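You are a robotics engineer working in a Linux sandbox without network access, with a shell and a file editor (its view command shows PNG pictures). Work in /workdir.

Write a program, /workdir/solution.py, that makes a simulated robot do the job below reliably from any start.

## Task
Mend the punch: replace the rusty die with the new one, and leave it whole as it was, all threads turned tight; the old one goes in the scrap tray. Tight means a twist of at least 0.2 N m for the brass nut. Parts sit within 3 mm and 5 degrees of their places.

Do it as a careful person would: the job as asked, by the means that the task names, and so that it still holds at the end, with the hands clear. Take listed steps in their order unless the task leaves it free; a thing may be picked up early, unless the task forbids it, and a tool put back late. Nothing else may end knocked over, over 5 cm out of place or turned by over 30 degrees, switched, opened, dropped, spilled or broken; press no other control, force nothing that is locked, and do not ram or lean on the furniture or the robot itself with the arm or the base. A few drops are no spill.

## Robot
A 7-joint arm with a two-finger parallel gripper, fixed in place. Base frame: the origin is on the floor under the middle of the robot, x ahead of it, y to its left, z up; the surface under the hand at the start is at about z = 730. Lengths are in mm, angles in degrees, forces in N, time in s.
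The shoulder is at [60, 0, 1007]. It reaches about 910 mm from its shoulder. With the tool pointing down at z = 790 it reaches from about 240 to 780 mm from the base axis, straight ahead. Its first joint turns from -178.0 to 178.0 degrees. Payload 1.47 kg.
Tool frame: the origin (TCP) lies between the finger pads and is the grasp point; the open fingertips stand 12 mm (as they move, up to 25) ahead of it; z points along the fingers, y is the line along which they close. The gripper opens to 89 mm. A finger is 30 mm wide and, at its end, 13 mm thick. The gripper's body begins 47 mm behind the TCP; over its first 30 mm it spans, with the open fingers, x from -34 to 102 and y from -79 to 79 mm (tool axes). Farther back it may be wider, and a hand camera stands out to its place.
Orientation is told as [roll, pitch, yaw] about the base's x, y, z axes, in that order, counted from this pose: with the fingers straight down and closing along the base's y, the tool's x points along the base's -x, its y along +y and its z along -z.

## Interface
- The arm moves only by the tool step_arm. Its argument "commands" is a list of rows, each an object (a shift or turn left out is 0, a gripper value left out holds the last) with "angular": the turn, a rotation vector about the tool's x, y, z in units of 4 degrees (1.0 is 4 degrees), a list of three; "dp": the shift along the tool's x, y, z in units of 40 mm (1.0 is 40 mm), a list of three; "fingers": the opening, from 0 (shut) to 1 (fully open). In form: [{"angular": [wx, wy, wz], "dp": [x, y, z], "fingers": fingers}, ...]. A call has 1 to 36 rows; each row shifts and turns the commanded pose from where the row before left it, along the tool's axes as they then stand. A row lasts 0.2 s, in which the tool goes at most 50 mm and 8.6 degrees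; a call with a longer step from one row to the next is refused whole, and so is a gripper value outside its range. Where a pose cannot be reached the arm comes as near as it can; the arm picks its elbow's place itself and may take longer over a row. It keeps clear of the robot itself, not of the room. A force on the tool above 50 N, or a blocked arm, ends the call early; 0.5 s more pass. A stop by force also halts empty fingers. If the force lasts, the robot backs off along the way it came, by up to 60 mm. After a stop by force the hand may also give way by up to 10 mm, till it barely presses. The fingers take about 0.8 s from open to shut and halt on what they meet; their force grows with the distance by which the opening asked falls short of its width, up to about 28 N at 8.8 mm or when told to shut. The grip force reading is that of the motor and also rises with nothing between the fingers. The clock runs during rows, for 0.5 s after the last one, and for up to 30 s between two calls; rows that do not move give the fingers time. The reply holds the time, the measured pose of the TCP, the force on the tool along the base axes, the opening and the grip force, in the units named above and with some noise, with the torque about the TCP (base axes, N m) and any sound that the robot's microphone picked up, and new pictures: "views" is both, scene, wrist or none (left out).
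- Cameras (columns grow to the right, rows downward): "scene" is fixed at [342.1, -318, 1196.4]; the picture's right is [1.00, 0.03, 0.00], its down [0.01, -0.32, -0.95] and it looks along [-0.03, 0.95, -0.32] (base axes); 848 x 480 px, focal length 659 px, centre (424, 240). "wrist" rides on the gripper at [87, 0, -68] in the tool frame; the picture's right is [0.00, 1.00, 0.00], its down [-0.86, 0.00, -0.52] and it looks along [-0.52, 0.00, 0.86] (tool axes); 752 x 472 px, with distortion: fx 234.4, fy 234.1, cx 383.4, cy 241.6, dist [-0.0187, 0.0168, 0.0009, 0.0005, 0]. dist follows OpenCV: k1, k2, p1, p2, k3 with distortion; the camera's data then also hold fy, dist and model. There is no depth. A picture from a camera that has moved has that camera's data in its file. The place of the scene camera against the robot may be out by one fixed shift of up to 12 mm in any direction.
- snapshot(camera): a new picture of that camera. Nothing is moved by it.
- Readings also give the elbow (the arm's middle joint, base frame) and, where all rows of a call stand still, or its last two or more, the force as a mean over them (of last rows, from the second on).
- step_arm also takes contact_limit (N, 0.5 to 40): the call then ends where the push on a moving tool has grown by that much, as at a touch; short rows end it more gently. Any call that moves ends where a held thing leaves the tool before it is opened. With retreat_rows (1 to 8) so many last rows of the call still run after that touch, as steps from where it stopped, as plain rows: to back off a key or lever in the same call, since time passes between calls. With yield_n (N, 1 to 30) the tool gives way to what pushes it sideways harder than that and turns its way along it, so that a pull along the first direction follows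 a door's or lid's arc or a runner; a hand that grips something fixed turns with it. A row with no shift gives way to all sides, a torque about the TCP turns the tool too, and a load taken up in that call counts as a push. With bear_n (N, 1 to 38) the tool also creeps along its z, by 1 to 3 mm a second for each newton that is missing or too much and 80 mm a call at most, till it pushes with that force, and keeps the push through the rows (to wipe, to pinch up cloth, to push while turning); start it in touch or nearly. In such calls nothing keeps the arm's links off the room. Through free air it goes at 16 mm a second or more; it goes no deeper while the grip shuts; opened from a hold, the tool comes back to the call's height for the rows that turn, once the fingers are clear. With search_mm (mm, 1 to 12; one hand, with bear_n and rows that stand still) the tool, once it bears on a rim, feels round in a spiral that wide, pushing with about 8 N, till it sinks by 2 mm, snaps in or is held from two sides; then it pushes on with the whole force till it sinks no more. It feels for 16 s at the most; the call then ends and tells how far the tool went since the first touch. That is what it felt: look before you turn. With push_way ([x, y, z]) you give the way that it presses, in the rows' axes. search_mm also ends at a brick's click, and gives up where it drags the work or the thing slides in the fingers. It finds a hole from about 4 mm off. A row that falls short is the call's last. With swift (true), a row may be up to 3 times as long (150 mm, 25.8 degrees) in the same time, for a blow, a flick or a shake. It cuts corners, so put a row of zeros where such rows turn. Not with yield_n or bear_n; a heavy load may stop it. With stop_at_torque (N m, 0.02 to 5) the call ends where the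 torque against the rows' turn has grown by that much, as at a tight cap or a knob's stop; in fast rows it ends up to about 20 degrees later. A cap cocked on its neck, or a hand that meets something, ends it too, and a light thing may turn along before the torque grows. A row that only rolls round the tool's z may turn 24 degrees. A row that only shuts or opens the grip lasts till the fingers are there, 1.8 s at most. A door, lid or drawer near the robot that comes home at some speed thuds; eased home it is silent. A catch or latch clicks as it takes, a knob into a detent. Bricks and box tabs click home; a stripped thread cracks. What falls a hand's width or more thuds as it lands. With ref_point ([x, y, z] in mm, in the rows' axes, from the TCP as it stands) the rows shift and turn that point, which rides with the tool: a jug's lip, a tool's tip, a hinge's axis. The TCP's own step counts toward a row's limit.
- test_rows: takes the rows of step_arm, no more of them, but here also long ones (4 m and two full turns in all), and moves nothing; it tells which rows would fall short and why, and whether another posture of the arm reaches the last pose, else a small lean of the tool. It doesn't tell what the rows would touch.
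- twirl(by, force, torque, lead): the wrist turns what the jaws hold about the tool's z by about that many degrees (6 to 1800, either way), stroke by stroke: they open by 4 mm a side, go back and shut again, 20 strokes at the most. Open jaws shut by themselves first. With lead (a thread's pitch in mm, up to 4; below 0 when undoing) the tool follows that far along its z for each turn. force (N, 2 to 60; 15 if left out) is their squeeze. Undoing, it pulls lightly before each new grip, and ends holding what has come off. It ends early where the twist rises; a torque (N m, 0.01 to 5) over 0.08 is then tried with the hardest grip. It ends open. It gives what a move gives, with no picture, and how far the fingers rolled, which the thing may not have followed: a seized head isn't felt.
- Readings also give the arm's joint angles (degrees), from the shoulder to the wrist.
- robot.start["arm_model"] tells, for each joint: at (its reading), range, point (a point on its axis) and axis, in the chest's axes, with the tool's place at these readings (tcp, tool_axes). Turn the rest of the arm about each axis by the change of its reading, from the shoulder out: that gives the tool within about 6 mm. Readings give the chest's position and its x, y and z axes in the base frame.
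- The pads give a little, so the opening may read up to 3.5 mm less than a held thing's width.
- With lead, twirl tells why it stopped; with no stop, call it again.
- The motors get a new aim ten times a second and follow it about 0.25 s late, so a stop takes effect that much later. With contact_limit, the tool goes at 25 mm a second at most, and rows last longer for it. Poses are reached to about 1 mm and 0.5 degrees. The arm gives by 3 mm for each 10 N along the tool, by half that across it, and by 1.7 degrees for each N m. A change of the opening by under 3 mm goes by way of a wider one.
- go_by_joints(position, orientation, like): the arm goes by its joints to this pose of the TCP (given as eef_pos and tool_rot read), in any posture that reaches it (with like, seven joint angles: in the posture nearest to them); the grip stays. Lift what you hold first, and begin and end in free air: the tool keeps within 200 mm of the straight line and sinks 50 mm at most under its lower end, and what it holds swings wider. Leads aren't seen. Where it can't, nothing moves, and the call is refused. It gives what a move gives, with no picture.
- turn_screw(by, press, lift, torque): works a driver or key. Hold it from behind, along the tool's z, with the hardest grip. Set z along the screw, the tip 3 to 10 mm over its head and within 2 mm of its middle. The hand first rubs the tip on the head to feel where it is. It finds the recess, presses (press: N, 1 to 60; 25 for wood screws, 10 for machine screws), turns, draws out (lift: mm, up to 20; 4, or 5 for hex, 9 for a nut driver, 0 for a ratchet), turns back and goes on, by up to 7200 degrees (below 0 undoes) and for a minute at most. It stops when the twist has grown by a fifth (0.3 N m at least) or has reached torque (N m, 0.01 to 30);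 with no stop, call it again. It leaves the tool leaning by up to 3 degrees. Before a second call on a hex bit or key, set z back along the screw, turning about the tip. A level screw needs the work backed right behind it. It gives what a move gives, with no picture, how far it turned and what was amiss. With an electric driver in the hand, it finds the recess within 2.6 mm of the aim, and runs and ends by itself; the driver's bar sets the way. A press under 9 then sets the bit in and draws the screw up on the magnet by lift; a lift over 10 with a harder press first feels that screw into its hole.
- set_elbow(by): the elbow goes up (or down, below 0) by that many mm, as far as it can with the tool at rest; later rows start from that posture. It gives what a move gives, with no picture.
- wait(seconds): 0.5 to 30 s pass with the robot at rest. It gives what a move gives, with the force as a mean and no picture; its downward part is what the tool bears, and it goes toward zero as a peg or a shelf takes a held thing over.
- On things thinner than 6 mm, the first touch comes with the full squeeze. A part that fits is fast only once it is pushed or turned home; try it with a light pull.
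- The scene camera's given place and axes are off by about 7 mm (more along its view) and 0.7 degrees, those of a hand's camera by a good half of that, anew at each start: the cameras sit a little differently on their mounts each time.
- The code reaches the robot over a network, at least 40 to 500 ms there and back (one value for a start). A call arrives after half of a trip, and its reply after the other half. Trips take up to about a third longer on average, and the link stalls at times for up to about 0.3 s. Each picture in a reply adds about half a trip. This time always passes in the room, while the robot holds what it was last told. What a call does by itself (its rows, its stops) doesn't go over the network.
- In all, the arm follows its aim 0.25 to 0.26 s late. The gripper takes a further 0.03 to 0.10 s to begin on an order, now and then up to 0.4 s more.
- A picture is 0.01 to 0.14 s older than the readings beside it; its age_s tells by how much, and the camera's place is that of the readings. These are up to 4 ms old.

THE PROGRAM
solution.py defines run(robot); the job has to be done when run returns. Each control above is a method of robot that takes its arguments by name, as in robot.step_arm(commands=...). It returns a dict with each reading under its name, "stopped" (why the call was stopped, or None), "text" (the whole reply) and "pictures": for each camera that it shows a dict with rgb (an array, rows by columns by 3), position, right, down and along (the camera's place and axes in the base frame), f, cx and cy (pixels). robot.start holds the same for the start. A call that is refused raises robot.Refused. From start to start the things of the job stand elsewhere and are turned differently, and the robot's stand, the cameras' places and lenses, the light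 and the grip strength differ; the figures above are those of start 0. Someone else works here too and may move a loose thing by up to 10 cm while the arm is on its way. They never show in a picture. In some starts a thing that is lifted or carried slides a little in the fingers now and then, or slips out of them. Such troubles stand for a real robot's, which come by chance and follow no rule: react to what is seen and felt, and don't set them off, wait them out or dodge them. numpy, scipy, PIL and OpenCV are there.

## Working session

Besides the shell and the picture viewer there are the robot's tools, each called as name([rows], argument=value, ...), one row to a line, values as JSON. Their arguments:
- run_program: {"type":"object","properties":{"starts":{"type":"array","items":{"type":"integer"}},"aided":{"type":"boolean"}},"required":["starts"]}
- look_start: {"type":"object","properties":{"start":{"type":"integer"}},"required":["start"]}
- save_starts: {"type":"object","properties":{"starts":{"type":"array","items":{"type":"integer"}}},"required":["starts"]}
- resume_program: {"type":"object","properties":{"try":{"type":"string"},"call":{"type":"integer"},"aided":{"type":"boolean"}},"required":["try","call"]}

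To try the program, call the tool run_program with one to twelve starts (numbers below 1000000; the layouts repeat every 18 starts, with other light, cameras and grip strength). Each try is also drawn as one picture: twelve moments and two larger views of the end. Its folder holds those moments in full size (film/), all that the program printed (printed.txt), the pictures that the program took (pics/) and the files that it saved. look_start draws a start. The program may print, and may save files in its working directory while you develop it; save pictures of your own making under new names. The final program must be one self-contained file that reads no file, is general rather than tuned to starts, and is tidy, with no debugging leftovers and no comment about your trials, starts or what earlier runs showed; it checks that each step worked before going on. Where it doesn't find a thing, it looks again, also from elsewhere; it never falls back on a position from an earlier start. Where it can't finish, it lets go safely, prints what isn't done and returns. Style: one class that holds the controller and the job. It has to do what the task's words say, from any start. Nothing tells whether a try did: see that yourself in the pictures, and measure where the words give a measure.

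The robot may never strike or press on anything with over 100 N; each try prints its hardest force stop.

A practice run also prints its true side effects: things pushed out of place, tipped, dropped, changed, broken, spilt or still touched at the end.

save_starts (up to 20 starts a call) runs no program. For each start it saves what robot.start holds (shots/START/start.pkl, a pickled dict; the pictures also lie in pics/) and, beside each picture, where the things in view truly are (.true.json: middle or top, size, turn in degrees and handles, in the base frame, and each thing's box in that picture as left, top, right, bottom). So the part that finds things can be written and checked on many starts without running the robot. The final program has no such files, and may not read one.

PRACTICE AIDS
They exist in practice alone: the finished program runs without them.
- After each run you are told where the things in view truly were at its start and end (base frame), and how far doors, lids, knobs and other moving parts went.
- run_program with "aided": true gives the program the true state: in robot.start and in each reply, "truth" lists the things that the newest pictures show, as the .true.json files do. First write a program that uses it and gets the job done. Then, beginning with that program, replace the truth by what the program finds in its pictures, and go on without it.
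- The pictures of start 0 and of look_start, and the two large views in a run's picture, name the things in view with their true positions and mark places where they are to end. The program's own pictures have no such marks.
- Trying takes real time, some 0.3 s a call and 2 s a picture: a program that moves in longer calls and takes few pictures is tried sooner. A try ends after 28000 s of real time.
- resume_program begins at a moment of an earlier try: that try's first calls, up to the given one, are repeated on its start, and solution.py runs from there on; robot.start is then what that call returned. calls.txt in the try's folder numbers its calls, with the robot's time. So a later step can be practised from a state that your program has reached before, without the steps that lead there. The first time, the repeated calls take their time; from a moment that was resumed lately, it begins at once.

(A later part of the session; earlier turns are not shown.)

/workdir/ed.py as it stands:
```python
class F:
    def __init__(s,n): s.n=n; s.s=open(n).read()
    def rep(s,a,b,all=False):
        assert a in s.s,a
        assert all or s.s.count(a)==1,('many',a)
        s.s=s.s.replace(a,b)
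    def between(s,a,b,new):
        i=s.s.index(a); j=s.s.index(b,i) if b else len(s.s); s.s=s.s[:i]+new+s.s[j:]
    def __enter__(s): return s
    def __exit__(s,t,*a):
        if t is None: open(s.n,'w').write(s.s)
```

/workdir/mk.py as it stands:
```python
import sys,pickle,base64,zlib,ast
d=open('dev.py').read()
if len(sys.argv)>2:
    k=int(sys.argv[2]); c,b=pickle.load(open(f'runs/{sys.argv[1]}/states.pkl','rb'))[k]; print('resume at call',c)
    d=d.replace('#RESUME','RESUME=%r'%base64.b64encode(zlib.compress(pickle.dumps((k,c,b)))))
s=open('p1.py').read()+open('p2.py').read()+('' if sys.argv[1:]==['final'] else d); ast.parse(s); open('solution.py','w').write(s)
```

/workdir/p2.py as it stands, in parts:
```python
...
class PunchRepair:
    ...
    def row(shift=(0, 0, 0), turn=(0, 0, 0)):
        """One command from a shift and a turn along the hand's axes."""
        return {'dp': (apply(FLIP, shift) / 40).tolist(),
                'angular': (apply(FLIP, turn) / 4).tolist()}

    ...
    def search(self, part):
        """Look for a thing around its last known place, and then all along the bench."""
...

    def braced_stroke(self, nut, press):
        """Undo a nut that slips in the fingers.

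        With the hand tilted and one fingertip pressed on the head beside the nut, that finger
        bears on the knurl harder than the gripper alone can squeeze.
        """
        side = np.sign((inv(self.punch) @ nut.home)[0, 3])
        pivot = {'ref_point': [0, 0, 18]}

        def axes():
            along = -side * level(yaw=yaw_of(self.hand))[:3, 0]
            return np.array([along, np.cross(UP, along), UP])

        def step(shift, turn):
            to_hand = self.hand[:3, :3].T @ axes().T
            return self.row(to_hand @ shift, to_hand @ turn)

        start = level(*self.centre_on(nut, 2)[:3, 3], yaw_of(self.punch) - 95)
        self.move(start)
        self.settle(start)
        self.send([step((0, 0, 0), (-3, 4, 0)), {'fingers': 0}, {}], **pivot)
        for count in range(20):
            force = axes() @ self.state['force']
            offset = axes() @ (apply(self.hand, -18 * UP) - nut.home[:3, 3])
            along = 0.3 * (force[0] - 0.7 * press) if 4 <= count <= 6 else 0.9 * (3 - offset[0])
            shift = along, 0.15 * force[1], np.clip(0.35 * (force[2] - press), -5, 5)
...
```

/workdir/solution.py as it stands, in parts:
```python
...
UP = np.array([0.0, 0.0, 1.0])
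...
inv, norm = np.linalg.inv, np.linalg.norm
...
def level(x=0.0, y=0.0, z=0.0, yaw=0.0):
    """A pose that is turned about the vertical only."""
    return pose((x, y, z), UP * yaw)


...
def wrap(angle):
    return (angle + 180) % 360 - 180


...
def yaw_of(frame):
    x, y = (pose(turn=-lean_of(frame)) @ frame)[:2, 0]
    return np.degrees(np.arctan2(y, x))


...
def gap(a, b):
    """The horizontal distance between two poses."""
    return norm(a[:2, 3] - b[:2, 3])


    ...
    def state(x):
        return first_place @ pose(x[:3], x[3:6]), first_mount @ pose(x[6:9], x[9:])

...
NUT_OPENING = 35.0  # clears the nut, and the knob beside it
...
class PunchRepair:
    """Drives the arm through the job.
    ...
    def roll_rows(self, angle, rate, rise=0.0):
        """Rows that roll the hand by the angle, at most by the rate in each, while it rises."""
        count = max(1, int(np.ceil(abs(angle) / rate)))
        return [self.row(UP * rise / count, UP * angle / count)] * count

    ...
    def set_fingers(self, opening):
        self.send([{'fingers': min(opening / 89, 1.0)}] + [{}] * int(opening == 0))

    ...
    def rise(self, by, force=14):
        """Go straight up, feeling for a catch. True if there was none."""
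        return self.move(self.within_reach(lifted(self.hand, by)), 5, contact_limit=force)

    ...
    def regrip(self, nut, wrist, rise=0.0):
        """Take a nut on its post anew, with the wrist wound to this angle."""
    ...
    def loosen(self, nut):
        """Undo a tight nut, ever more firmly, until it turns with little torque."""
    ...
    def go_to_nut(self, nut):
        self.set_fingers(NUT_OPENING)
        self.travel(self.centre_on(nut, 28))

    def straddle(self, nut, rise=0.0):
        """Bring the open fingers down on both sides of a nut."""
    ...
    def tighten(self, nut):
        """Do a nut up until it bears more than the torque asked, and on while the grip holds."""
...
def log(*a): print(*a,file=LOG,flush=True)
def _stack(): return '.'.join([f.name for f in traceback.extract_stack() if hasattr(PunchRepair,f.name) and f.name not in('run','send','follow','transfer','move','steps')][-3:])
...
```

run_program(starts=[211,216,218,206,207,214], aided=true)

```text
start 211: the program ran to its end; ended at 333 s after 263 calls; force stops 0; side effects: none; picture: runs/044_start211/film.png
truly, at the start (base frame, mm): die middle [350.0, 171.0, 739.0], turned 73.0 degrees; stripper pad middle [269.0, 396.0, 777.0], turned -45.0 degrees; punch head middle [269.0, 396.0, 795.0], turned -45.0 degrees; brass nut middle [233.0, 431.0, 803.0], turned -45.0 degrees; brass nut middle [304.0, 361.0, 803.0], turned -45.0 degrees; rusty die middle [269.0, 396.0, 761.0], turned -45.0 degrees; scrap tray top [170.0, 651.0, 734.0], turned -45.0 degrees; leaflet middle [448.0, 719.0, 863.0], turned -52.0 degrees
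truly, at the end (base frame, mm): die middle [350.0, 171.0, 739.0], turned 73.0 degrees; stripper pad middle [268.0, 396.0, 777.0], turned -45.0 degrees; punch head middle [268.0, 396.0, 795.0], turned -45.0 degrees; brass nut middle [233.0, 431.0, 803.0], turned -45.0 degrees; brass nut middle [304.0, 361.0, 803.0], turned -33.0 degrees; rusty die middle [269.0, 396.0, 761.0], turned -45.0 degrees; scrap tray top [170.0, 651.0, 734.0], turned -45.0 degrees; scrap tray middle [170.0, 651.0, 745.0], turned -45.0 degrees; leaflet middle [448.0, 719.0, 863.0], turned -52.0 degrees
undone to 264.0
253:0.02 241:0.05 229:0.02 217:0.02 205:0.03 193:0.02 182:-0.01 170:-0.02
158:0.00 146:0.02 134:-0.03 123:0.04 111:0.06 99:0.01 88:0.00 76:0.06
64:0.02 52:0.06 40:0.07 28:0.06 21:0.09 17:0.19 9:0.33 6:0.22
6:0.19 6:0.22 6:0.23 6:0.08 6:0.34 6:0.13 6:0.23 6:0.26
undone to 265.0
Stopped: a nut does not get tight. Not done: c.

start 216: the program ran to its end; ended at 351 s after 262 calls; force stops 0; side effects: none; picture: runs/044_start216/film.png
truly, at the start (base frame, mm): die middle [464.0, 469.0, 739.0], turned -152.0 degrees; stripper pad middle [304.0, 431.0, 777.0], turned -45.0 degrees; punch head middle [304.0, 431.0, 795.0], turned -45.0 degrees; brass nut middle [269.0, 467.0, 803.0], turned -45.0 degrees; brass nut middle [339.0, 396.0, 803.0], turned -45.0 degrees; rusty die middle [304.0, 431.0, 761.0], turned -45.0 degrees; scrap tray top [205.0, 686.0, 734.0], turned -45.0 degrees
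truly, at the end (base frame, mm): die middle [464.0, 469.0, 739.0], turned -152.0 degrees; stripper pad middle [304.0, 431.0, 777.0], turned -45.0 degrees; punch head middle [304.0, 431.0, 795.0], turned -45.0 degrees; brass nut middle [269.0, 467.0, 803.0], turned -45.0 degrees; brass nut middle [339.0, 396.0, 803.0], turned -33.0 degrees; rusty die middle [304.0, 431.0, 761.0], turned -45.0 degrees; scrap tray top [205.0, 686.0, 734.0], turned -45.0 degrees; leaflet middle [579.0, 583.0, 863.0], turned -47.0 degrees; scrap tray middle [205.0, 686.0, 745.0], turned -45.0 degrees
undone to 265.0
253:0.04 241:0.03 229:0.05 217:0.07 204:0.01 192:-0.01 180:0.08 168:0.03
156:0.01 144:0.02 132:0.03 120:0.04 108:0.02 96:0.02 84:0.04 72:0.03
60:-0.01 48:0.05 36:0.04 25:0.11 20:0.10 12:0.25 5:0.29 5:0.16
5:0.10 5:0.31 5:0.14 5:0.19 4:0.24 4:0.06 3:0.40 1:0.27
undone to 265.0
Stopped: a nut does not get tight. Not done: c.

start 218: the program ran to its end; ended at 324 s after 265 calls; force stops 0; side effects: none; picture: runs/044_start218/film.png
truly, at the start (base frame, mm): die middle [340.0, 408.0, 739.0], turned -115.0 degrees; stripper pad middle [163.0, 502.0, 777.0], turned -45.0 degrees; punch head middle [163.0, 502.0, 795.0], turned -45.0 degrees; brass nut middle [127.0, 537.0, 803.0], turned -45.0 degrees; brass nut middle [198.0, 467.0, 803.0], turned -45.0 degrees; rusty die middle [163.0, 502.0, 761.0], turned -45.0 degrees; scrap tray top [63.0, 757.0, 734.0], turned -45.0 degrees
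truly, at the end (base frame, mm): die middle [340.0, 408.0, 739.0], turned -115.0 degrees; stripper pad middle [162.0, 502.0, 777.0], turned -45.0 degrees; punch head middle [162.0, 502.0, 795.0], turned -45.0 degrees; brass nut middle [127.0, 537.0, 803.0], turned -45.0 degrees; brass nut middle [198.0, 467.0, 803.0], turned -34.0 degrees; rusty die middle [163.0, 502.0, 761.0], turned -45.0 degrees; scrap tray top [63.0, 757.0, 734.0], turned -45.0 degrees; leaflet middle [416.0, 669.0, 863.0], turned -56.0 degrees; scrap tray middle [63.0, 757.0, 745.0], turned -45.0 degrees
undone to 265.0
254:-0.01 242:-0.01 230:0.04 218:-0.03 205:0.01 194:0.04 182:0.01 170:0.01
158:-0.01 146:0.00 134:0.01 122:0.02 110:0.05 98:-0.01 86:0.03 74:-0.04
61:0.03 49:0.01 37:0.01 25:0.07 13:0.20 2:0.41 1:0.21 1:0.07
1:0.32 1:0.19 1:0.00 1:0.28 1:0.13 1:0.36 0:0.23 0:0.05
undone to 265.0
Stopped: a nut does not get tight. Not done: c.

start 206: the program ran to its end; ended at 388 s after 261 calls; force stops 0; side effects: none; picture: runs/044_start206/film.png
truly, at the start (base frame, mm): die middle [201.0, 321.0, 739.0], turned -84.0 degrees; stripper pad middle [233.0, 431.0, 777.0], turned -45.0 degrees; punch head middle [233.0, 431.0, 795.0], turned -45.0 degrees; brass nut middle [198.0, 467.0, 803.0], turned -45.0 degrees; brass nut middle [269.0, 396.0, 803.0], turned -45.0 degrees; rusty die middle [233.0, 431.0, 761.0], turned -45.0 degrees; scrap tray top [134.0, 686.0, 734.0], turned -45.0 degrees
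truly, at the end (base frame, mm): die middle [201.0, 321.0, 739.0], turned -84.0 degrees; stripper pad middle [233.0, 431.0, 777.0], turned -45.0 degrees; punch head middle [233.0, 431.0, 795.0], turned -45.0 degrees; brass nut middle [198.0, 467.0, 803.0], turned -45.0 degrees; brass nut middle [269.0, 396.0, 803.0], turned -33.0 degrees; rusty die middle [233.0, 431.0, 761.0], turned -45.0 degrees; scrap tray top [134.0, 686.0, 734.0], turned -45.0 degrees; scrap tray middle [134.0, 686.0, 745.0], turned -45.0 degrees; leaflet middle [469.0, 694.0, 863.0], turned -44.0 degrees
undone to 265.0
253:0.01 242:0.02 230:0.05 218:0.07 206:0.06 195:0.06 183:0.01 171:0.03
159:0.04 147:0.07 135:0.01 123:0.04 111:-0.02 100:0.05 88:0.04 76:0.02
64:-0.01 52:0.02 40:0.01 28:0.04 19:0.10 18:0.16 10:0.33 6:0.24
6:0.14 6:0.22 6:0.23 6:0.03 6:0.29 6:0.13 6:0.16 6:0.15
undone to 265.0
Stopped: a nut does not get tight. Not done: c.

start 207: the program ran to its end; ended at 399 s after 295 calls; force stops 0; side effects: none; picture: runs/044_start207/film.png
truly, at the start (base frame, mm): die middle [528.0, 103.0, 739.0], turned -151.0 degrees; stripper pad middle [420.0, 290.0, 777.0], turned -90.0 degrees; punch head middle [420.0, 290.0, 795.0], turned -90.0 degrees; brass nut middle [420.0, 340.0, 803.0], turned -90.0 degrees; brass nut middle [420.0, 240.0, 803.0], turned -90.0 degrees; rusty die middle [420.0, 290.0, 761.0], turned -90.0 degrees; scrap tray top [558.0, 238.0, 734.0], turned -174.0 degrees; scrap tray middle [558.0, 238.0, 745.0], turned -174.0 degrees; leaflet middle [774.0, 333.0, 863.0], turned -86.0 degrees
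truly, at the end (base frame, mm): die middle [528.0, 103.0, 739.0], turned -151.0 degrees; stripper pad middle [419.0, 290.0, 777.0], turned -90.0 degrees; punch head middle [419.0, 290.0, 795.0], turned -90.0 degrees; brass nut middle [420.0, 340.0, 803.0], turned -90.0 degrees; brass nut middle [420.0, 240.0, 803.0], turned -78.0 degrees; rusty die middle [420.0, 290.0, 761.0], turned -90.0 degrees; scrap tray top [558.0, 238.0, 734.0], turned -174.0 degrees; scrap tray middle [558.0, 238.0, 745.0], turned -174.0 degrees; leaflet middle [774.0, 333.0, 863.0], turned -86.0 degrees
undone to 265.0
252:0.00 240:-0.02 227:-0.02 215:0.02 203:-0.01 191:0.00 179:-0.01 167:0.00
156:0.02 144:-0.02 132:0.00 121:-0.05 109:0.03 97:0.06 85:0.08 73:0.04
62:0.01 50:0.03 39:0.08 29:0.03 19:0.10 12:0.27 9:0.20 9:0.01
9:0.15 9:0.11 9:0.04 9:0.22 9:0.08 9:0.17 9:0.18 9:-0.03
undone to 265.0
Stopped: a nut does not get tight. Not done: c.

start 214: the program ran to its end; ended at 359 s after 266 calls; force stops 0; side effects: none; picture: runs/044_start214/film.png
truly, at the start (base frame, mm): die middle [488.0, -33.0, 739.0], turned 80.0 degrees; stripper pad middle [420.0, 190.0, 777.0], turned -90.0 degrees; punch head middle [420.0, 190.0, 795.0], turned -90.0 degrees; brass nut middle [420.0, 240.0, 803.0], turned -90.0 degrees; brass nut middle [420.0, 140.0, 803.0], turned -90.0 degrees; rusty die middle [420.0, 190.0, 761.0], turned -90.0 degrees; scrap tray top [530.0, 440.0, 734.0], turned -90.0 degrees; scrap tray middle [530.0, 440.0, 745.0], turned -90.0 degrees
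truly, at the end (base frame, mm): die middle [488.0, -33.0, 739.0], turned 80.0 degrees; stripper pad middle [419.0, 190.0, 777.0], turned -90.0 degrees; punch head middle [419.0, 190.0, 795.0], turned -90.0 degrees; brass nut middle [420.0, 240.0, 803.0], turned -90.0 degrees; brass nut middle [420.0, 140.0, 803.0], turned -78.0 degrees; rusty die middle [420.0, 190.0, 761.0], turned -90.0 degrees; scrap tray top [530.0, 440.0, 734.0], turned -90.0 degrees; leaflet middle [651.0, 90.0, 863.0], turned -85.0 degrees; scrap tray middle [530.0, 440.0, 745.0], turned -90.0 degrees
undone to 266.0
254:0.01 242:0.03 231:0.02 219:-0.02 207:0.05 201:0.01 189:0.05 177:0.07
166:0.02 155:0.01 143:-0.03 132:0.05 120:0.04 108:-0.01 96:0.03 86:0.02
74:0.02 62:0.04 50:0.01 39:0.05 28:-0.01 22:0.06 13:0.26 8:0.20
8:0.18 8:0.02 7:0.25 7:0.11 7:0.24 7:0.15 7:0.01 7:0.23
undone to 266.0
Stopped: a nut does not get tight. Not done: c.
```

```bash
cd /workdir && cat > exp_curve.py <<'E'

def _curve(self):
    last=[[None,0.0],[None,0.0]]
    def ang(i):
        st=self.state; self.send([{}],views='wrist'); l=last[i]
        t=[t for t in self.state['truth'] if 'nut' in t['name'] and norm(np.array(t['centre'][:2])-self.nuts[i].home[:2,3])<9]
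        self.state=dict(self.state,stopped=st['stopped'])
        if t:
            if l[0] is not None: l[1]+=wrap(t[0]['yaw']-l[0])
            l[0]=t[0]['yaw']
        return l[1]
    for rep in range(4):
        for i,nut in enumerate(self.nuts):
            self.go_to_nut(nut); ang(i); self.straddle(nut); self.loosen(nut); a=ang(i); want=110+17*rep
            while a<want-5:
                self.regrip(nut,110); self.send(self.roll_rows(min(100,want-a),10)); a=ang(i)
            self.set_fingers(NUT_OPENING); self.rise(28)
        send=self.send; out=[]
        def spy(rows,**o):
            r=send(rows,**o)
            if len(rows) in (12,36) and 'tighten' in _stack().split('.')[-1]:
                i=int(gap(self.hand,self.nuts[1].home)<9); t=self.state['torque'][2]; out.append('%s%.0f:%.2f'%('S'*(not r),ang(i),t))
            return r
        self.send=spy
        for nut in self.nuts*2: self.tighten(nut); out.append('|')
        del self.send
        log('CURVE',' '.join(out),'final',ang(0),ang(1))
PunchRepair.steps=lambda self:[('p',self.prepare),('c',lambda:_curve(self))]
E
python mk.py; cat exp_curve.py >> solution.py
```

```text
(no output)
```

run_program(starts=[211,216,218,206,207,214,202,204], aided=true)

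```text
start 211: the program ran to its end; ended at 880 s after 639 calls; force stops 0; side effects: none; picture: runs/045_start211/film.png
truly, at the start (base frame, mm): die middle [350.0, 171.0, 739.0], turned 73.0 degrees; stripper pad middle [269.0, 396.0, 777.0], turned -45.0 degrees; punch head middle [269.0, 396.0, 795.0], turned -45.0 degrees; brass nut middle [233.0, 431.0, 803.0], turned -45.0 degrees; brass nut middle [304.0, 361.0, 803.0], turned -45.0 degrees; rusty die middle [269.0, 396.0, 761.0], turned -45.0 degrees; scrap tray top [170.0, 651.0, 734.0], turned -45.0 degrees; leaflet middle [448.0, 719.0, 863.0], turned -52.0 degrees
truly, at the end (base frame, mm): die middle [350.0, 171.0, 739.0], turned 73.0 degrees; stripper pad middle [269.0, 396.0, 777.0], turned -45.0 degrees; punch head middle [269.0, 396.0, 795.0], turned -45.0 degrees; brass nut middle [233.0, 431.0, 803.0], turned -45.0 degrees; brass nut middle [304.0, 361.0, 803.0], turned -40.0 degrees; rusty die middle [269.0, 396.0, 761.0], turned -45.0 degrees; scrap tray top [170.0, 651.0, 734.0], turned -45.0 degrees; scrap tray middle [170.0, 651.0, 745.0], turned -45.0 degrees; leaflet middle [448.0, 719.0, 863.0], turned -52.0 degrees
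The punch has its new die, and the rusty one is in the scrap tray.

start 216: the program ran to its end; ended at 935 s after 646 calls; force stops 0; side effects: none; picture: runs/045_start216/film.png
truly, at the start (base frame, mm): die middle [464.0, 469.0, 739.0], turned -152.0 degrees; stripper pad middle [304.0, 431.0, 777.0], turned -45.0 degrees; punch head middle [304.0, 431.0, 795.0], turned -45.0 degrees; brass nut middle [269.0, 467.0, 803.0], turned -45.0 degrees; brass nut middle [339.0, 396.0, 803.0], turned -45.0 degrees; rusty die middle [304.0, 431.0, 761.0], turned -45.0 degrees; scrap tray top [205.0, 686.0, 734.0], turned -45.0 degrees
truly, at the end (base frame, mm): die middle [464.0, 469.0, 739.0], turned -152.0 degrees; stripper pad middle [304.0, 432.0, 777.0], turned -45.0 degrees; punch head middle [304.0, 432.0, 795.0], turned -45.0 degrees; brass nut middle [269.0, 467.0, 803.0], turned -45.0 degrees; brass nut middle [339.0, 396.0, 803.0], turned -43.0 degrees; rusty die middle [304.0, 431.0, 761.0], turned -45.0 degrees; scrap tray top [205.0, 686.0, 734.0], turned -45.0 degrees; leaflet middle [579.0, 583.0, 863.0], turned -47.0 degrees; scrap tray middle [205.0, 686.0, 745.0], turned -45.0 degrees
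The punch has its new die, and the rusty one is in the scrap tray.

start 218: the program ran to its end; ended at 832 s after 609 calls; force stops 0; side effects: none; picture: runs/045_start218/film.png
truly, at the start (base frame, mm): die middle [340.0, 408.0, 739.0], turned -115.0 degrees; stripper pad middle [163.0, 502.0, 777.0], turned -45.0 degrees; punch head middle [163.0, 502.0, 795.0], turned -45.0 degrees; brass nut middle [127.0, 537.0, 803.0], turned -45.0 degrees; brass nut middle [198.0, 467.0, 803.0], turned -45.0 degrees; rusty die middle [163.0, 502.0, 761.0], turned -45.0 degrees; scrap tray top [63.0, 757.0, 734.0], turned -45.0 degrees
truly, at the end (base frame, mm): die middle [340.0, 408.0, 739.0], turned -115.0 degrees; stripper pad middle [163.0, 502.0, 777.0], turned -45.0 degrees; punch head middle [163.0, 502.0, 795.0], turned -45.0 degrees; brass nut middle [127.0, 537.0, 803.0], turned -45.0 degrees; brass nut middle [198.0, 467.0, 803.0], turned -45.0 degrees; rusty die middle [162.0, 502.0, 761.0], turned -45.0 degrees; scrap tray top [63.0, 757.0, 734.0], turned -45.0 degrees; leaflet middle [416.0, 669.0, 863.0], turned -56.0 degrees; scrap tray middle [63.0, 757.0, 745.0], turned -45.0 degrees
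The punch has its new die, and the rusty one is in the scrap tray.

start 206: the program ran to its end; ended at 1020 s after 636 calls; force stops 0; side effects: none; picture: runs/045_start206/film.png
truly, at the start (base frame, mm): die middle [201.0, 321.0, 739.0], turned -84.0 degrees; stripper pad middle [233.0, 431.0, 777.0], turned -45.0 degrees; punch head middle [233.0, 431.0, 795.0], turned -45.0 degrees; brass nut middle [198.0, 467.0, 803.0], turned -45.0 degrees; brass nut middle [269.0, 396.0, 803.0], turned -45.0 degrees; rusty die middle [233.0, 431.0, 761.0], turned -45.0 degrees; scrap tray top [134.0, 686.0, 734.0], turned -45.0 degrees
truly, at the end (base frame, mm): die middle [201.0, 321.0, 739.0], turned -84.0 degrees; stripper pad middle [234.0, 432.0, 777.0], turned -45.0 degrees; punch head middle [234.0, 432.0, 795.0], turned -45.0 degrees; brass nut middle [198.0, 467.0, 803.0], turned -45.0 degrees; brass nut middle [269.0, 396.0, 803.0], turned -38.0 degrees; rusty die middle [233.0, 431.0, 761.0], turned -45.0 degrees; scrap tray top [134.0, 686.0, 734.0], turned -45.0 degrees; scrap tray middle [134.0, 686.0, 745.0], turned -45.0 degrees; leaflet middle [469.0, 694.0, 863.0], turned -44.0 degrees
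The punch has its new die, and the rusty one is in the scrap tray.

start 207: the program ran to its end; ended at 1080 s after 712 calls; force stops 0; side effects: none; picture: runs/045_start207/film.png
truly, at the start (base frame, mm): die middle [528.0, 103.0, 739.0], turned -151.0 degrees; stripper pad middle [420.0, 290.0, 777.0], turned -90.0 degrees; punch head middle [420.0, 290.0, 795.0], turned -90.0 degrees; brass nut middle [420.0, 340.0, 803.0], turned -90.0 degrees; brass nut middle [420.0, 240.0, 803.0], turned -90.0 degrees; rusty die middle [420.0, 290.0, 761.0], turned -90.0 degrees; scrap tray top [558.0, 238.0, 734.0], turned -174.0 degrees; scrap tray middle [558.0, 238.0, 745.0], turned -174.0 degrees; leaflet middle [774.0, 333.0, 863.0], turned -86.0 degrees
truly, at the end (base frame, mm): die middle [528.0, 103.0, 739.0], turned -151.0 degrees; stripper pad middle [421.0, 290.0, 777.0], turned -90.0 degrees; punch head middle [421.0, 290.0, 795.0], turned -90.0 degrees; brass nut middle [420.0, 340.0, 803.0], turned -83.0 degrees; brass nut middle [420.0, 240.0, 803.0], turned -80.0 degrees; rusty die middle [420.0, 290.0, 761.0], turned -90.0 degrees; scrap tray top [558.0, 238.0, 734.0], turned -174.0 degrees; scrap tray middle [558.0, 238.0, 745.0], turned -174.0 degrees; leaflet middle [774.0, 333.0, 863.0], turned -86.0 degrees
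The punch has its new die, and the rusty one is in the scrap tray.

start 214: the program ran to its end; ended at 990 s after 684 calls; force stops 0; side effects: none; picture: runs/045_start214/film.png
truly, at the start (base frame, mm): die middle [488.0, -33.0, 739.0], turned 80.0 degrees; stripper pad middle [420.0, 190.0, 777.0], turned -90.0 degrees; punch head middle [420.0, 190.0, 795.0], turned -90.0 degrees; brass nut middle [420.0, 240.0, 803.0], turned -90.0 degrees; brass nut middle [420.0, 140.0, 803.0], turned -90.0 degrees; rusty die middle [420.0, 190.0, 761.0], turned -90.0 degrees; scrap tray top [530.0, 440.0, 734.0], turned -90.0 degrees; scrap tray middle [530.0, 440.0, 745.0], turned -90.0 degrees
truly, at the end (base frame, mm): die middle [488.0, -33.0, 739.0], turned 80.0 degrees; stripper pad middle [421.0, 190.0, 777.0], turned -90.0 degrees; punch head middle [421.0, 190.0, 795.0], turned -90.0 degrees; brass nut middle [420.0, 240.0, 803.0], turned -85.0 degrees; brass nut middle [420.0, 140.0, 803.0], turned -81.0 degrees; rusty die middle [420.0, 190.0, 761.0], turned -90.0 degrees; scrap tray top [530.0, 440.0, 734.0], turned -90.0 degrees; leaflet middle [651.0, 90.0, 863.0], turned -85.0 degrees; scrap tray middle [530.0, 440.0, 745.0], turned -90.0 degrees
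The punch has its new die, and the rusty one is in the scrap tray.

start 202: the program ran to its end; ended at 789 s after 572 calls; force stops 0; side effects: none; picture: runs/045_start202/film.png
truly, at the start (base frame, mm): die middle [282.0, 573.0, 739.0], turned 150.0 degrees; stripper pad middle [127.0, 537.0, 777.0], turned -45.0 degrees; punch head middle [127.0, 537.0, 795.0], turned -45.0 degrees; brass nut middle [92.0, 573.0, 803.0], turned -45.0 degrees; brass nut middle [163.0, 502.0, 803.0], turned -45.0 degrees; rusty die middle [127.0, 537.0, 761.0], turned -45.0 degrees; scrap tray top [28.0, 792.0, 734.0], turned -45.0 degrees
truly, at the end (base frame, mm): die middle [282.0, 573.0, 739.0], turned 150.0 degrees; stripper pad middle [127.0, 538.0, 777.0], turned -45.0 degrees; punch head middle [127.0, 538.0, 795.0], turned -45.0 degrees; brass nut middle [92.0, 573.0, 803.0], turned -45.0 degrees; brass nut middle [163.0, 502.0, 803.0], turned -45.0 degrees; rusty die middle [127.0, 538.0, 761.0], turned -45.0 degrees; scrap tray top [28.0, 792.0, 734.0], turned -45.0 degrees; scrap tray middle [28.0, 792.0, 745.0], turned -45.0 degrees; leaflet middle [296.0, 896.0, 863.0], turned -44.0 degrees
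The punch has its new die, and the rusty one is in the scrap tray.

start 204: the program ran to its end; ended at 1083 s after 634 calls; force stops 0; side effects: none; picture: runs/045_start204/film.png
truly, at the start (base frame, mm): die middle [461.0, 437.0, 739.0], turned -70.0 degrees; stripper pad middle [198.0, 537.0, 777.0], turned -45.0 degrees; punch head middle [198.0, 537.0, 795.0], turned -45.0 degrees; brass nut middle [163.0, 573.0, 803.0], turned -45.0 degrees; brass nut middle [233.0, 502.0, 803.0], turned -45.0 degrees; rusty die middle [198.0, 537.0, 761.0], turned -45.0 degrees; scrap tray top [99.0, 792.0, 734.0], turned -45.0 degrees; scrap tray middle [99.0, 792.0, 745.0], turned -45.0 degrees
truly, at the end (base frame, mm): die middle [461.0, 437.0, 739.0], turned -70.0 degrees; stripper pad middle [198.0, 538.0, 777.0], turned -45.0 degrees; punch head middle [198.0, 538.0, 795.0], turned -45.0 degrees; brass nut middle [163.0, 573.0, 803.0], turned -45.0 degrees; brass nut middle [233.0, 502.0, 803.0], turned -38.0 degrees; rusty die middle [198.0, 538.0, 761.0], turned -45.0 degrees; scrap tray top [99.0, 792.0, 734.0], turned -45.0 degrees; leaflet middle [432.0, 707.0, 863.0], turned -47.0 degrees; scrap tray middle [99.0, 792.0, 745.0], turned -45.0 degrees
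The punch has its new die, and the rusty one is in the scrap tray.
```

```bash
cd /workdir; for r in runs/045_*; do echo $r; grep CURVE $r/log.txt; done
```

```text
runs/045_start202
CURVE 14:0.06 S8:-0.17 0:0.27 | S13:-0.15 4:0.14 | S0:-0.23 0:0.35 | S4:-0.10 4:0.30 | final 0.0 4.0
CURVE 19:0.16 S9:-0.22 0:0.11 | 18:0.22 S12:-0.14 2:0.08 | S0:-0.22 0:0.33 | S1:-0.14 0:0.33 | final 0.0 0.0
CURVE 37:0.02 S9:-0.13 0:0.19 | 37:0.04 S12:-0.02 1:0.38 | S0:-0.11 0:0.31 | S2:-0.21 1:0.32 | final 0.0 1.0
CURVE 53:0.00 S10:-0.19 0:0.10 | 53:0.02 S13:-0.16 0:0.13 | S0:-0.23 0:0.35 | S0:-0.15 0:0.29 | final 0.0 0.0
runs/045_start204
CURVE 13:0.13 S9:-0.14 0:0.09 | S12:-0.02 8:0.32 | S0:-0.11 0:0.29 | S8:-0.09 8:0.24 | final 0.0 8.0
CURVE 23:0.01 S8:-0.03 0:0.12 | 23:0.04 S12:-0.02 8:0.26 | S0:-0.08 0:0.20 | S8:-0.12 7:0.26 | final 0.0 7.0
CURVE 36:0.02 S9:-0.05 0:0.15 | 35:0.02 S12:-0.15 8:0.30 | S0:-0.09 0:0.21 | S8:-0.14 7:0.28 | final 0.0 7.0
CURVE 52:-0.01 S9:-0.18 0:0.09 | 53:-0.01 S12:-0.08 7:0.34 | S0:-0.08 0:0.24 | S7:-0.08 7:0.28 | final 0.0 7.0
runs/045_start206
CURVE 14:0.07 S8:-0.18 0:0.18 | 15:0.23 S11:-0.08 8:0.32 | S0:-0.07 0:0.27 | S8:-0.03 8:0.18 | final 0.0 8.0
CURVE 24:0.00 S9:-0.12 0:0.12 | 17:0.18 S12:-0.17 8:0.28 | S0:-0.15 0:0.26 | S7:-0.07 6:0.26 | final 0.0 6.0
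CURVE 36:0.00 S9:-0.17 0:0.13 | 37:0.01 S13:-0.11 7:0.20 | S0:-0.09 0:0.23 | S7:-0.11 7:0.28 | final 0.0 7.0
CURVE 53:0.02 S9:-0.08 0:0.18 | 52:0.02 S13:-0.03 7:0.29 | S0:-0.11 0:0.28 | S8:-0.14 7:0.26 | final 0.0 7.0
runs/045_start207
CURVE 15:0.19 S8:-0.09 5:0.26 | S13:-0.05 11:0.14 | 5:0.04 S5:-0.03 5:0.20 | S11:-0.05 10:0.19 | final 5.0 10.0
CURVE 18:0.16 S9:-0.08 7:0.25 | 22:0.08 S12:-0.12 10:0.22 | S7:-0.02 7:0.16 | S10:-0.08 10:0.19 | final 7.0 10.0
CURVE 39:0.02 S9:-0.09 7:0.23 | 35:0.00 S12:-0.06 10:0.17 | S7:-0.09 7:0.21 | S10:-0.05 10:0.19 | final 7.0 10.0
CURVE 51:0.04 S9:-0.10 7:0.22 | 55:-0.02 S11:-0.07 10:0.17 | 7:-0.03 S7:-0.05 7:0.17 | S10:-0.06 10:0.18 | final 7.0 10.0
runs/045_start211
CURVE S9:-0.07 0:0.35 | S13:0.00 7:0.23 | S0:-0.06 0:0.27 | S7:-0.06 6:0.18 | final 0.0 6.0
CURVE 24:0.09 S9:-0.08 0:0.38 | 16:0.19 S12:-0.20 6:0.20 | S0:-0.21 0:0.30 | S6:-0.03 6:0.25 | final 0.0 6.0
CURVE 36:0.03 S9:-0.17 0:0.04 | 37:0.05 S11:-0.21 7:0.27 | S0:-0.15 0:0.38 | S7:-0.07 5:0.24 | final 0.0 5.0
CURVE 54:0.00 S9:-0.09 0:0.33 | 52:0.04 S12:-0.20 5:0.16 | S0:-0.19 0:0.30 | S5:-0.03 5:0.27 | final 0.0 5.0
runs/045_start214
CURVE S9:-0.12 6:0.29 | 17:0.20 S12:-0.10 9:0.24 | S6:-0.10 6:0.18 | S10:-0.12 9:0.21 | final 6.0 9.0
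CURVE 20:0.09 S9:-0.12 5:0.24 | 19:0.15 S12:-0.10 9:0.32 | S5:-0.02 5:0.15 | S8:-0.08 8:0.24 | final 5.0 8.0
CURVE 35:0.04 S9:-0.11 4:0.28 | 35:0.06 S13:-0.05 10:0.27 | S4:-0.15 4:0.21 | S9:-0.11 9:0.23 | final 4.0 9.0
CURVE 59:0.00 S10:-0.04 5:0.26 | 53:0.04 S12:-0.14 9:0.25 | S5:-0.11 5:0.19 | S9:-0.12 9:0.22 | final 5.0 9.0
runs/045_start216
CURVE 13:0.10 S9:-0.13 0:0.24 | S13:-0.18 3:-0.08 | S0:-0.18 0:0.30 | S3:-0.09 2:0.26 | final 0.0 2.0
CURVE 19:0.17 S8:-0.10 0:0.28 | 19:0.16 S13:-0.21 3:0.00 | S0:-0.19 0:0.27 | S1:-0.15 0:0.29 | final 0.0 1.0
CURVE 37:0.01 S8:-0.21 0:0.12 | 39:0.08 S12:-0.04 6:0.29 | S0:-0.22 0:0.32 | S5:-0.20 1:0.33 | final 0.0 1.0
CURVE 53:0.05 S10:-0.12 0:0.34 | 54:0.01 S13:-0.16 6:0.21 | S0:-0.20 0:0.27 | S6:-0.21 1:0.33 | final 0.0 2.0
runs/045_start218
CURVE 13:0.21 S9:-0.10 0:0.08 | S12:-0.01 1:0.18 | S0:-0.12 0:0.23 | S1:-0.15 1:0.36 | final 0.0 1.0
CURVE 19:0.13 S10:-0.15 0:0.05 | 19:0.15 S12:-0.21 0:0.04 | S0:-0.21 0:0.33 | S0:-0.09 0:0.23 | final 0.0 0.0
CURVE 37:0.00 S9:-0.08 0:0.25 | 37:0.03 S13:-0.20 2:0.02 | S0:-0.20 0:0.32 | S2:-0.14 2:0.33 | final 0.0 2.0
CURVE 55:-0.01 S9:-0.08 0:0.12 | 55:0.06 S13:-0.08 4:0.36 | S0:-0.19 0:0.36 | S4:-0.21 0:0.27 | final 0.0 0.0
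```

```bash
cd /workdir && cat > t19.py <<'E'
import sys,glob,re
for r in sorted(sum([glob.glob(f'runs/{p}*') for p in sys.argv[1:]],[])):
    out=[];side=None
    for l in open(r+'/log.txt'):
        m=re.search(r'tighten n(36|12) \((\S+?),.* F (\S+) (\S+) (\S+) Tz (\S+)',l)
        if m:
            s='L' if float(m.group(2))<0 else 'R'
            if s!=side: out.append('| '+s); side=s
            st=re.search(r'STOP row (\d+)',l)
            out.append('S'+st.group(1) if st else ('(%s)' if m.group(1)=='12' else '%s')%m.group(6))
    tops=[float(l.split()[2]) for l in open(r+'/log.txt') if re.search(r'> feel_top \d',l)]
    print(r[5:],' '.join(out[:34]),tops[:2],tops[2:])
E
python t19.py 041 043; python t19.py 045_start211 045_start216 045_start207
```

```text
041_start198 | L S31 (0.21) | R S6 (0.21) | L S3 (0.23) | R S9 (0.2) [106.1, 106.0] [113.5, 108.1, 106.8, 106.2, 113.6, 107.9, 106.6, 106.5, 106.2]
041_start199 | L S32 (0.25) | R S36 (0.06) | L S21 (0.23) | R S10 (0.18) [106.0, 106.2] [113.5, 108.1, 106.6, 106.2, 113.7, 108.0, 106.7, 106.7, 106.3]
041_start200 | L S34 (0.08) | R S25 (0.1) | L S6 (0.31) | R S2 (0.27) [106.0, 105.9] [113.7, 107.9, 106.5, 106.3, 113.7, 107.7, 106.5, 106.2]
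041_start201 | L 0.05 S13 (0.09) | R S24 (0.08) | L S7 (0.3) | R S2 (0.14) [106.1, 106.1] [113.5, 108.1, 106.7, 106.2, 113.7, 107.9, 106.8, 106.3]
041_start202 | L S35 (0.04) | R S23 (-0.06) | L S7 (0.24) | R S2 (0.15) [106.1, 105.9] [113.7, 107.9, 106.8, 106.3, 113.6, 107.8, 106.4, 106.3]
041_start203 | L 0.03 S16 (-0.02) | R 0.13 S14 (0.12) | L S2 (0.25) | R S2 (0.22) [106.3, 106.0] [113.6, 108.1, 107.1, 106.5, 113.8, 107.9, 106.3]
041_start204 | L 0.19 S7 (0.06) | R S34 (-0.13) | L S9 (0.25) | R S10 (0.18) [106.0, 106.1] [113.6, 108.0, 106.5, 106.3, 113.6, 108.0, 106.7, 106.5]
041_start205 | L 0.12 S10 (0.07) | R S10 (0.35) | L S4 (0.32) | R S3 (0.24) [106.1, 106.0] [113.7, 108.0, 106.6, 106.4, 113.6, 108.0, 106.8, 106.0]
041_start206 | L 0.07 S14 (0.14) | R S31 (-0.12) | L S8 (0.25) | R S7 (0.18) [106.1, 106.0] [113.6, 108.0, 106.6, 106.4, 113.7, 107.7, 106.7, 106.2]
041_start207 | L S26 (0.3) | R S36 (0.22) | L S16 (0.1) | R S9 (0.19) [106.1, 106.1] [113.6, 108.1, 106.6, 106.6, 106.2, 113.7, 108.1, 106.6, 106.2]
041_start208 | L 0.05 S15 (0.09) | R S36 (0.19) | L S8 (0.3) | R S4 (0.36) [106.2, 106.3] [113.6, 108.1, 106.8, 106.5, 113.6, 108.2, 107.0, 106.5]
041_start209 | L 0.07 S14 (0.28) | R S12 (0.12) | L S7 (0.19) | R S6 (0.23) [106.1, 106.0] [113.6, 108.0, 106.7, 106.4, 113.7, 107.9, 106.5, 106.5, 106.2]
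043_start210 | L S34 (0.08) | R S31 (-0.01) | L S6 (0.22) | R S7 (0.21) [106.0, 106.1] [113.6, 107.9, 106.6, 106.3, 113.5, 108.2, 106.7, 106.2]
043_start211 | L -0.01 S12 (0.23) | R 0.14 S26 (0.26) | L S4 (0.3) | R S5 (0.29) [105.9, 106.1] [113.5, 108.1, 106.3, 113.5, 108.1, 106.5]
043_start212 | L 0.16 S12 (0.21) | R 0.18 S9 (0.08) | L S7 (0.17) | R S6 (0.18) [106.1, 106.0] [113.6, 108.0, 106.7, 106.5, 113.3, 107.8, 106.9, 106.4]
043_start213 | L 0.19 S8 (0.22) | R 0.14 S4 (0.01) | L S2 (0.11) | R S11 (0.2) [106.0, 106.2] [113.7, 108.0, 106.5, 106.3, 113.5, 108.0, 107.0, 106.5]
043_start214 | L 0.05 S18 (0.11) | R 0.17 S14 (0.1) | L S31 (0.22) | R S8 (0.16) [106.1, 106.2] [113.4, 108.0, 106.9, 106.4, 113.6, 108.1, 106.8, 106.5]
043_start215 | L 0.01 S27 (0.2) | R 0.19 S19 (0.16) | L 0.07 S10 (0.19) | R S8 (0.34) [106.2, 106.3] [113.7, 107.8, 106.9, 106.6, 113.7, 108.1, 106.8, 106.4]
043_start216 | L 0.15 S10 (0.06) | R 0.16 S15 (0.25) | L S3 (0.22) | R S4 (0.17) [106.0, 106.1] [113.5, 108.2, 106.5, 106.3, 113.5, 108.2, 106.5]
043_start217 | L S29 (0.07) | R S31 (0.09) | L S3 (0.28) | R S9 (0.23) [106.0, 106.1] [113.4, 108.0, 106.8, 106.1, 113.7, 107.9, 106.7, 106.4]
043_start218 | L 0.01 S10 (0.12) | R 0.19 S20 (0.29) | L S4 (0.35) | R S2 (0.41) [106.0, 106.2] [113.7, 107.6, 106.7, 106.4, 113.6, 108.3, 106.6]
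043_start219 | L 0.04 S17 (0.11) | R S21 (0.19) | L S11 (0.21) | R S5 (0.31) [106.1, 106.1] [113.8, 107.8, 106.6, 106.3, 113.6, 108.0, 106.9, 106.3]
043_start220 | L S24 (0.12) | R 0.17 S11 (0.12) | L S8 (0.2) | R S6 (0.22) [105.8, 106.0] [113.7, 107.6, 106.4, 106.1, 113.9, 107.8, 106.4]
043_start221 | L 0.05 S20 (0.16) | R 0.09 S22 (0.09) | L S4 (0.27) | R S9 (0.26) [106.2, 106.2] [113.6, 107.9, 107.0, 106.6, 113.7, 108.2, 106.5]
045_start207 | L 0.19 S11 (0.26) | R S36 (0.14) | L 0.04 S3 (0.2) | R S7 (0.19) | L 0.16 S11 (0.25) | R 0.08 S6 (0.22) | L S31 (0.16) | R S5 (0.19) | L 0.02 S20 (0.23) | R 0.0 [] []
045_start211 | L S34 (0.35) | R S36 (0.23) | L S6 (0.27) | R S2 (0.18) | L 0.09 S6 (0.38) | R 0.19 S7 (0.2) | L S8 (0.3) | R S2 (0.25) | L 0.03 S14 (0.04) | R 0.05 S18 (0.27) [] []
045_start216 | L 0.1 S3 (0.24) | R S35 (-0.08) | L S3 (0.3) | R S2 (0.26) | L 0.17 S5 (0.28) | R 0.16 S6 (0.0) | L S6 (0.27) | R S2 (0.29) | L 0.01 S12 (0.12) | R 0.08 S10 [] []
```

```bash
cd /workdir && cat > e_.py <<'E'
from ed import F
with F('p2.py') as f:
    f.rep('''    def braced_stroke(self, nut, press):
        """Undo a nut that slips in the fingers.
''','''    def braced_stroke(self, nut, press, way=1):
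        """Turn a nut that slips in the fingers: the way is 1 to undo it and -1 to do it up.
''')
    f.rep('''            along = -side * level(yaw=yaw_of(self.hand))[:3, 0]
            return np.array([along, np.cross(UP, along), UP])
''','''            along = -side * way * level(yaw=yaw_of(self.hand))[:3, 0]
            return np.array([along, way * np.cross(UP, along), UP])
''')
    f.rep("return self.row(to_hand @ shift, to_hand @ turn)","return self.row(to_hand @ shift, way * to_hand @ turn)")
    f.rep("yaw_of(self.punch) - 95)","yaw_of(self.punch) - 90 - 5 * way)")
E
cp p2.py p2_v043.py; python e_.py
cat > exp_probe.py <<'E'

_inspect=PunchRepair.inspect
def _probe(self):
    _inspect(self)
    last=[[None,0.0],[None,0.0]]
    def ang(i):
        st=self.state; self.send([{}],views='wrist'); l=last[i]
        t=[t for t in self.state['truth'] if 'nut' in t['name'] and norm(np.array(t['centre'][:2])-self.nuts[i].home[:2,3])<9]
        self.state=dict(self.state,stopped=st['stopped'])
        if t:
            if l[0] is not None: l[1]+=wrap(t[0]['yaw']-l[0])
            l[0]=t[0]['yaw']
        return l[1]
    for i in (1,0):
        nut=self.nuts[i]; self.go_to_nut(nut); ang(i); self.straddle(nut); out=[]
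        for press in (20,28):
            self.braced_stroke(nut,press,-1); out.append(ang(i))
        log('PROBE','LR'[i],'braced on',out, [ (t['name'],t['centre'],t.get('tilt')) for t in self.state['truth'] if 'head' in t['name']])
        self.set_fingers(NUT_OPENING); self.rise(28)
    for i in (1,0):
        nut=self.nuts[i]; self.go_to_nut(nut); ang(i); self.straddle(nut)
        self.loosen(nut); a=ang(i)
        while a<130:
            self.regrip(nut,110); self.send(self.roll_rows(min(100,135-a),10)); a=ang(i)
        out=[]
        for s in range(2):
            self.regrip(nut,-90)
            for k in range(11):
                self.send(self.roll_rows(-9,3)); t=self.state['torque'][2]; out.append('%.0f:%.2f'%(ang(i),t))
        log('PROBE','LR'[i],' '.join(out))
        self.set_fingers(NUT_OPENING); self.rise(28)
PunchRepair.inspect=_probe
E
python mk.py; cat exp_probe.py >> solution.py
```

```text
(no output)
```

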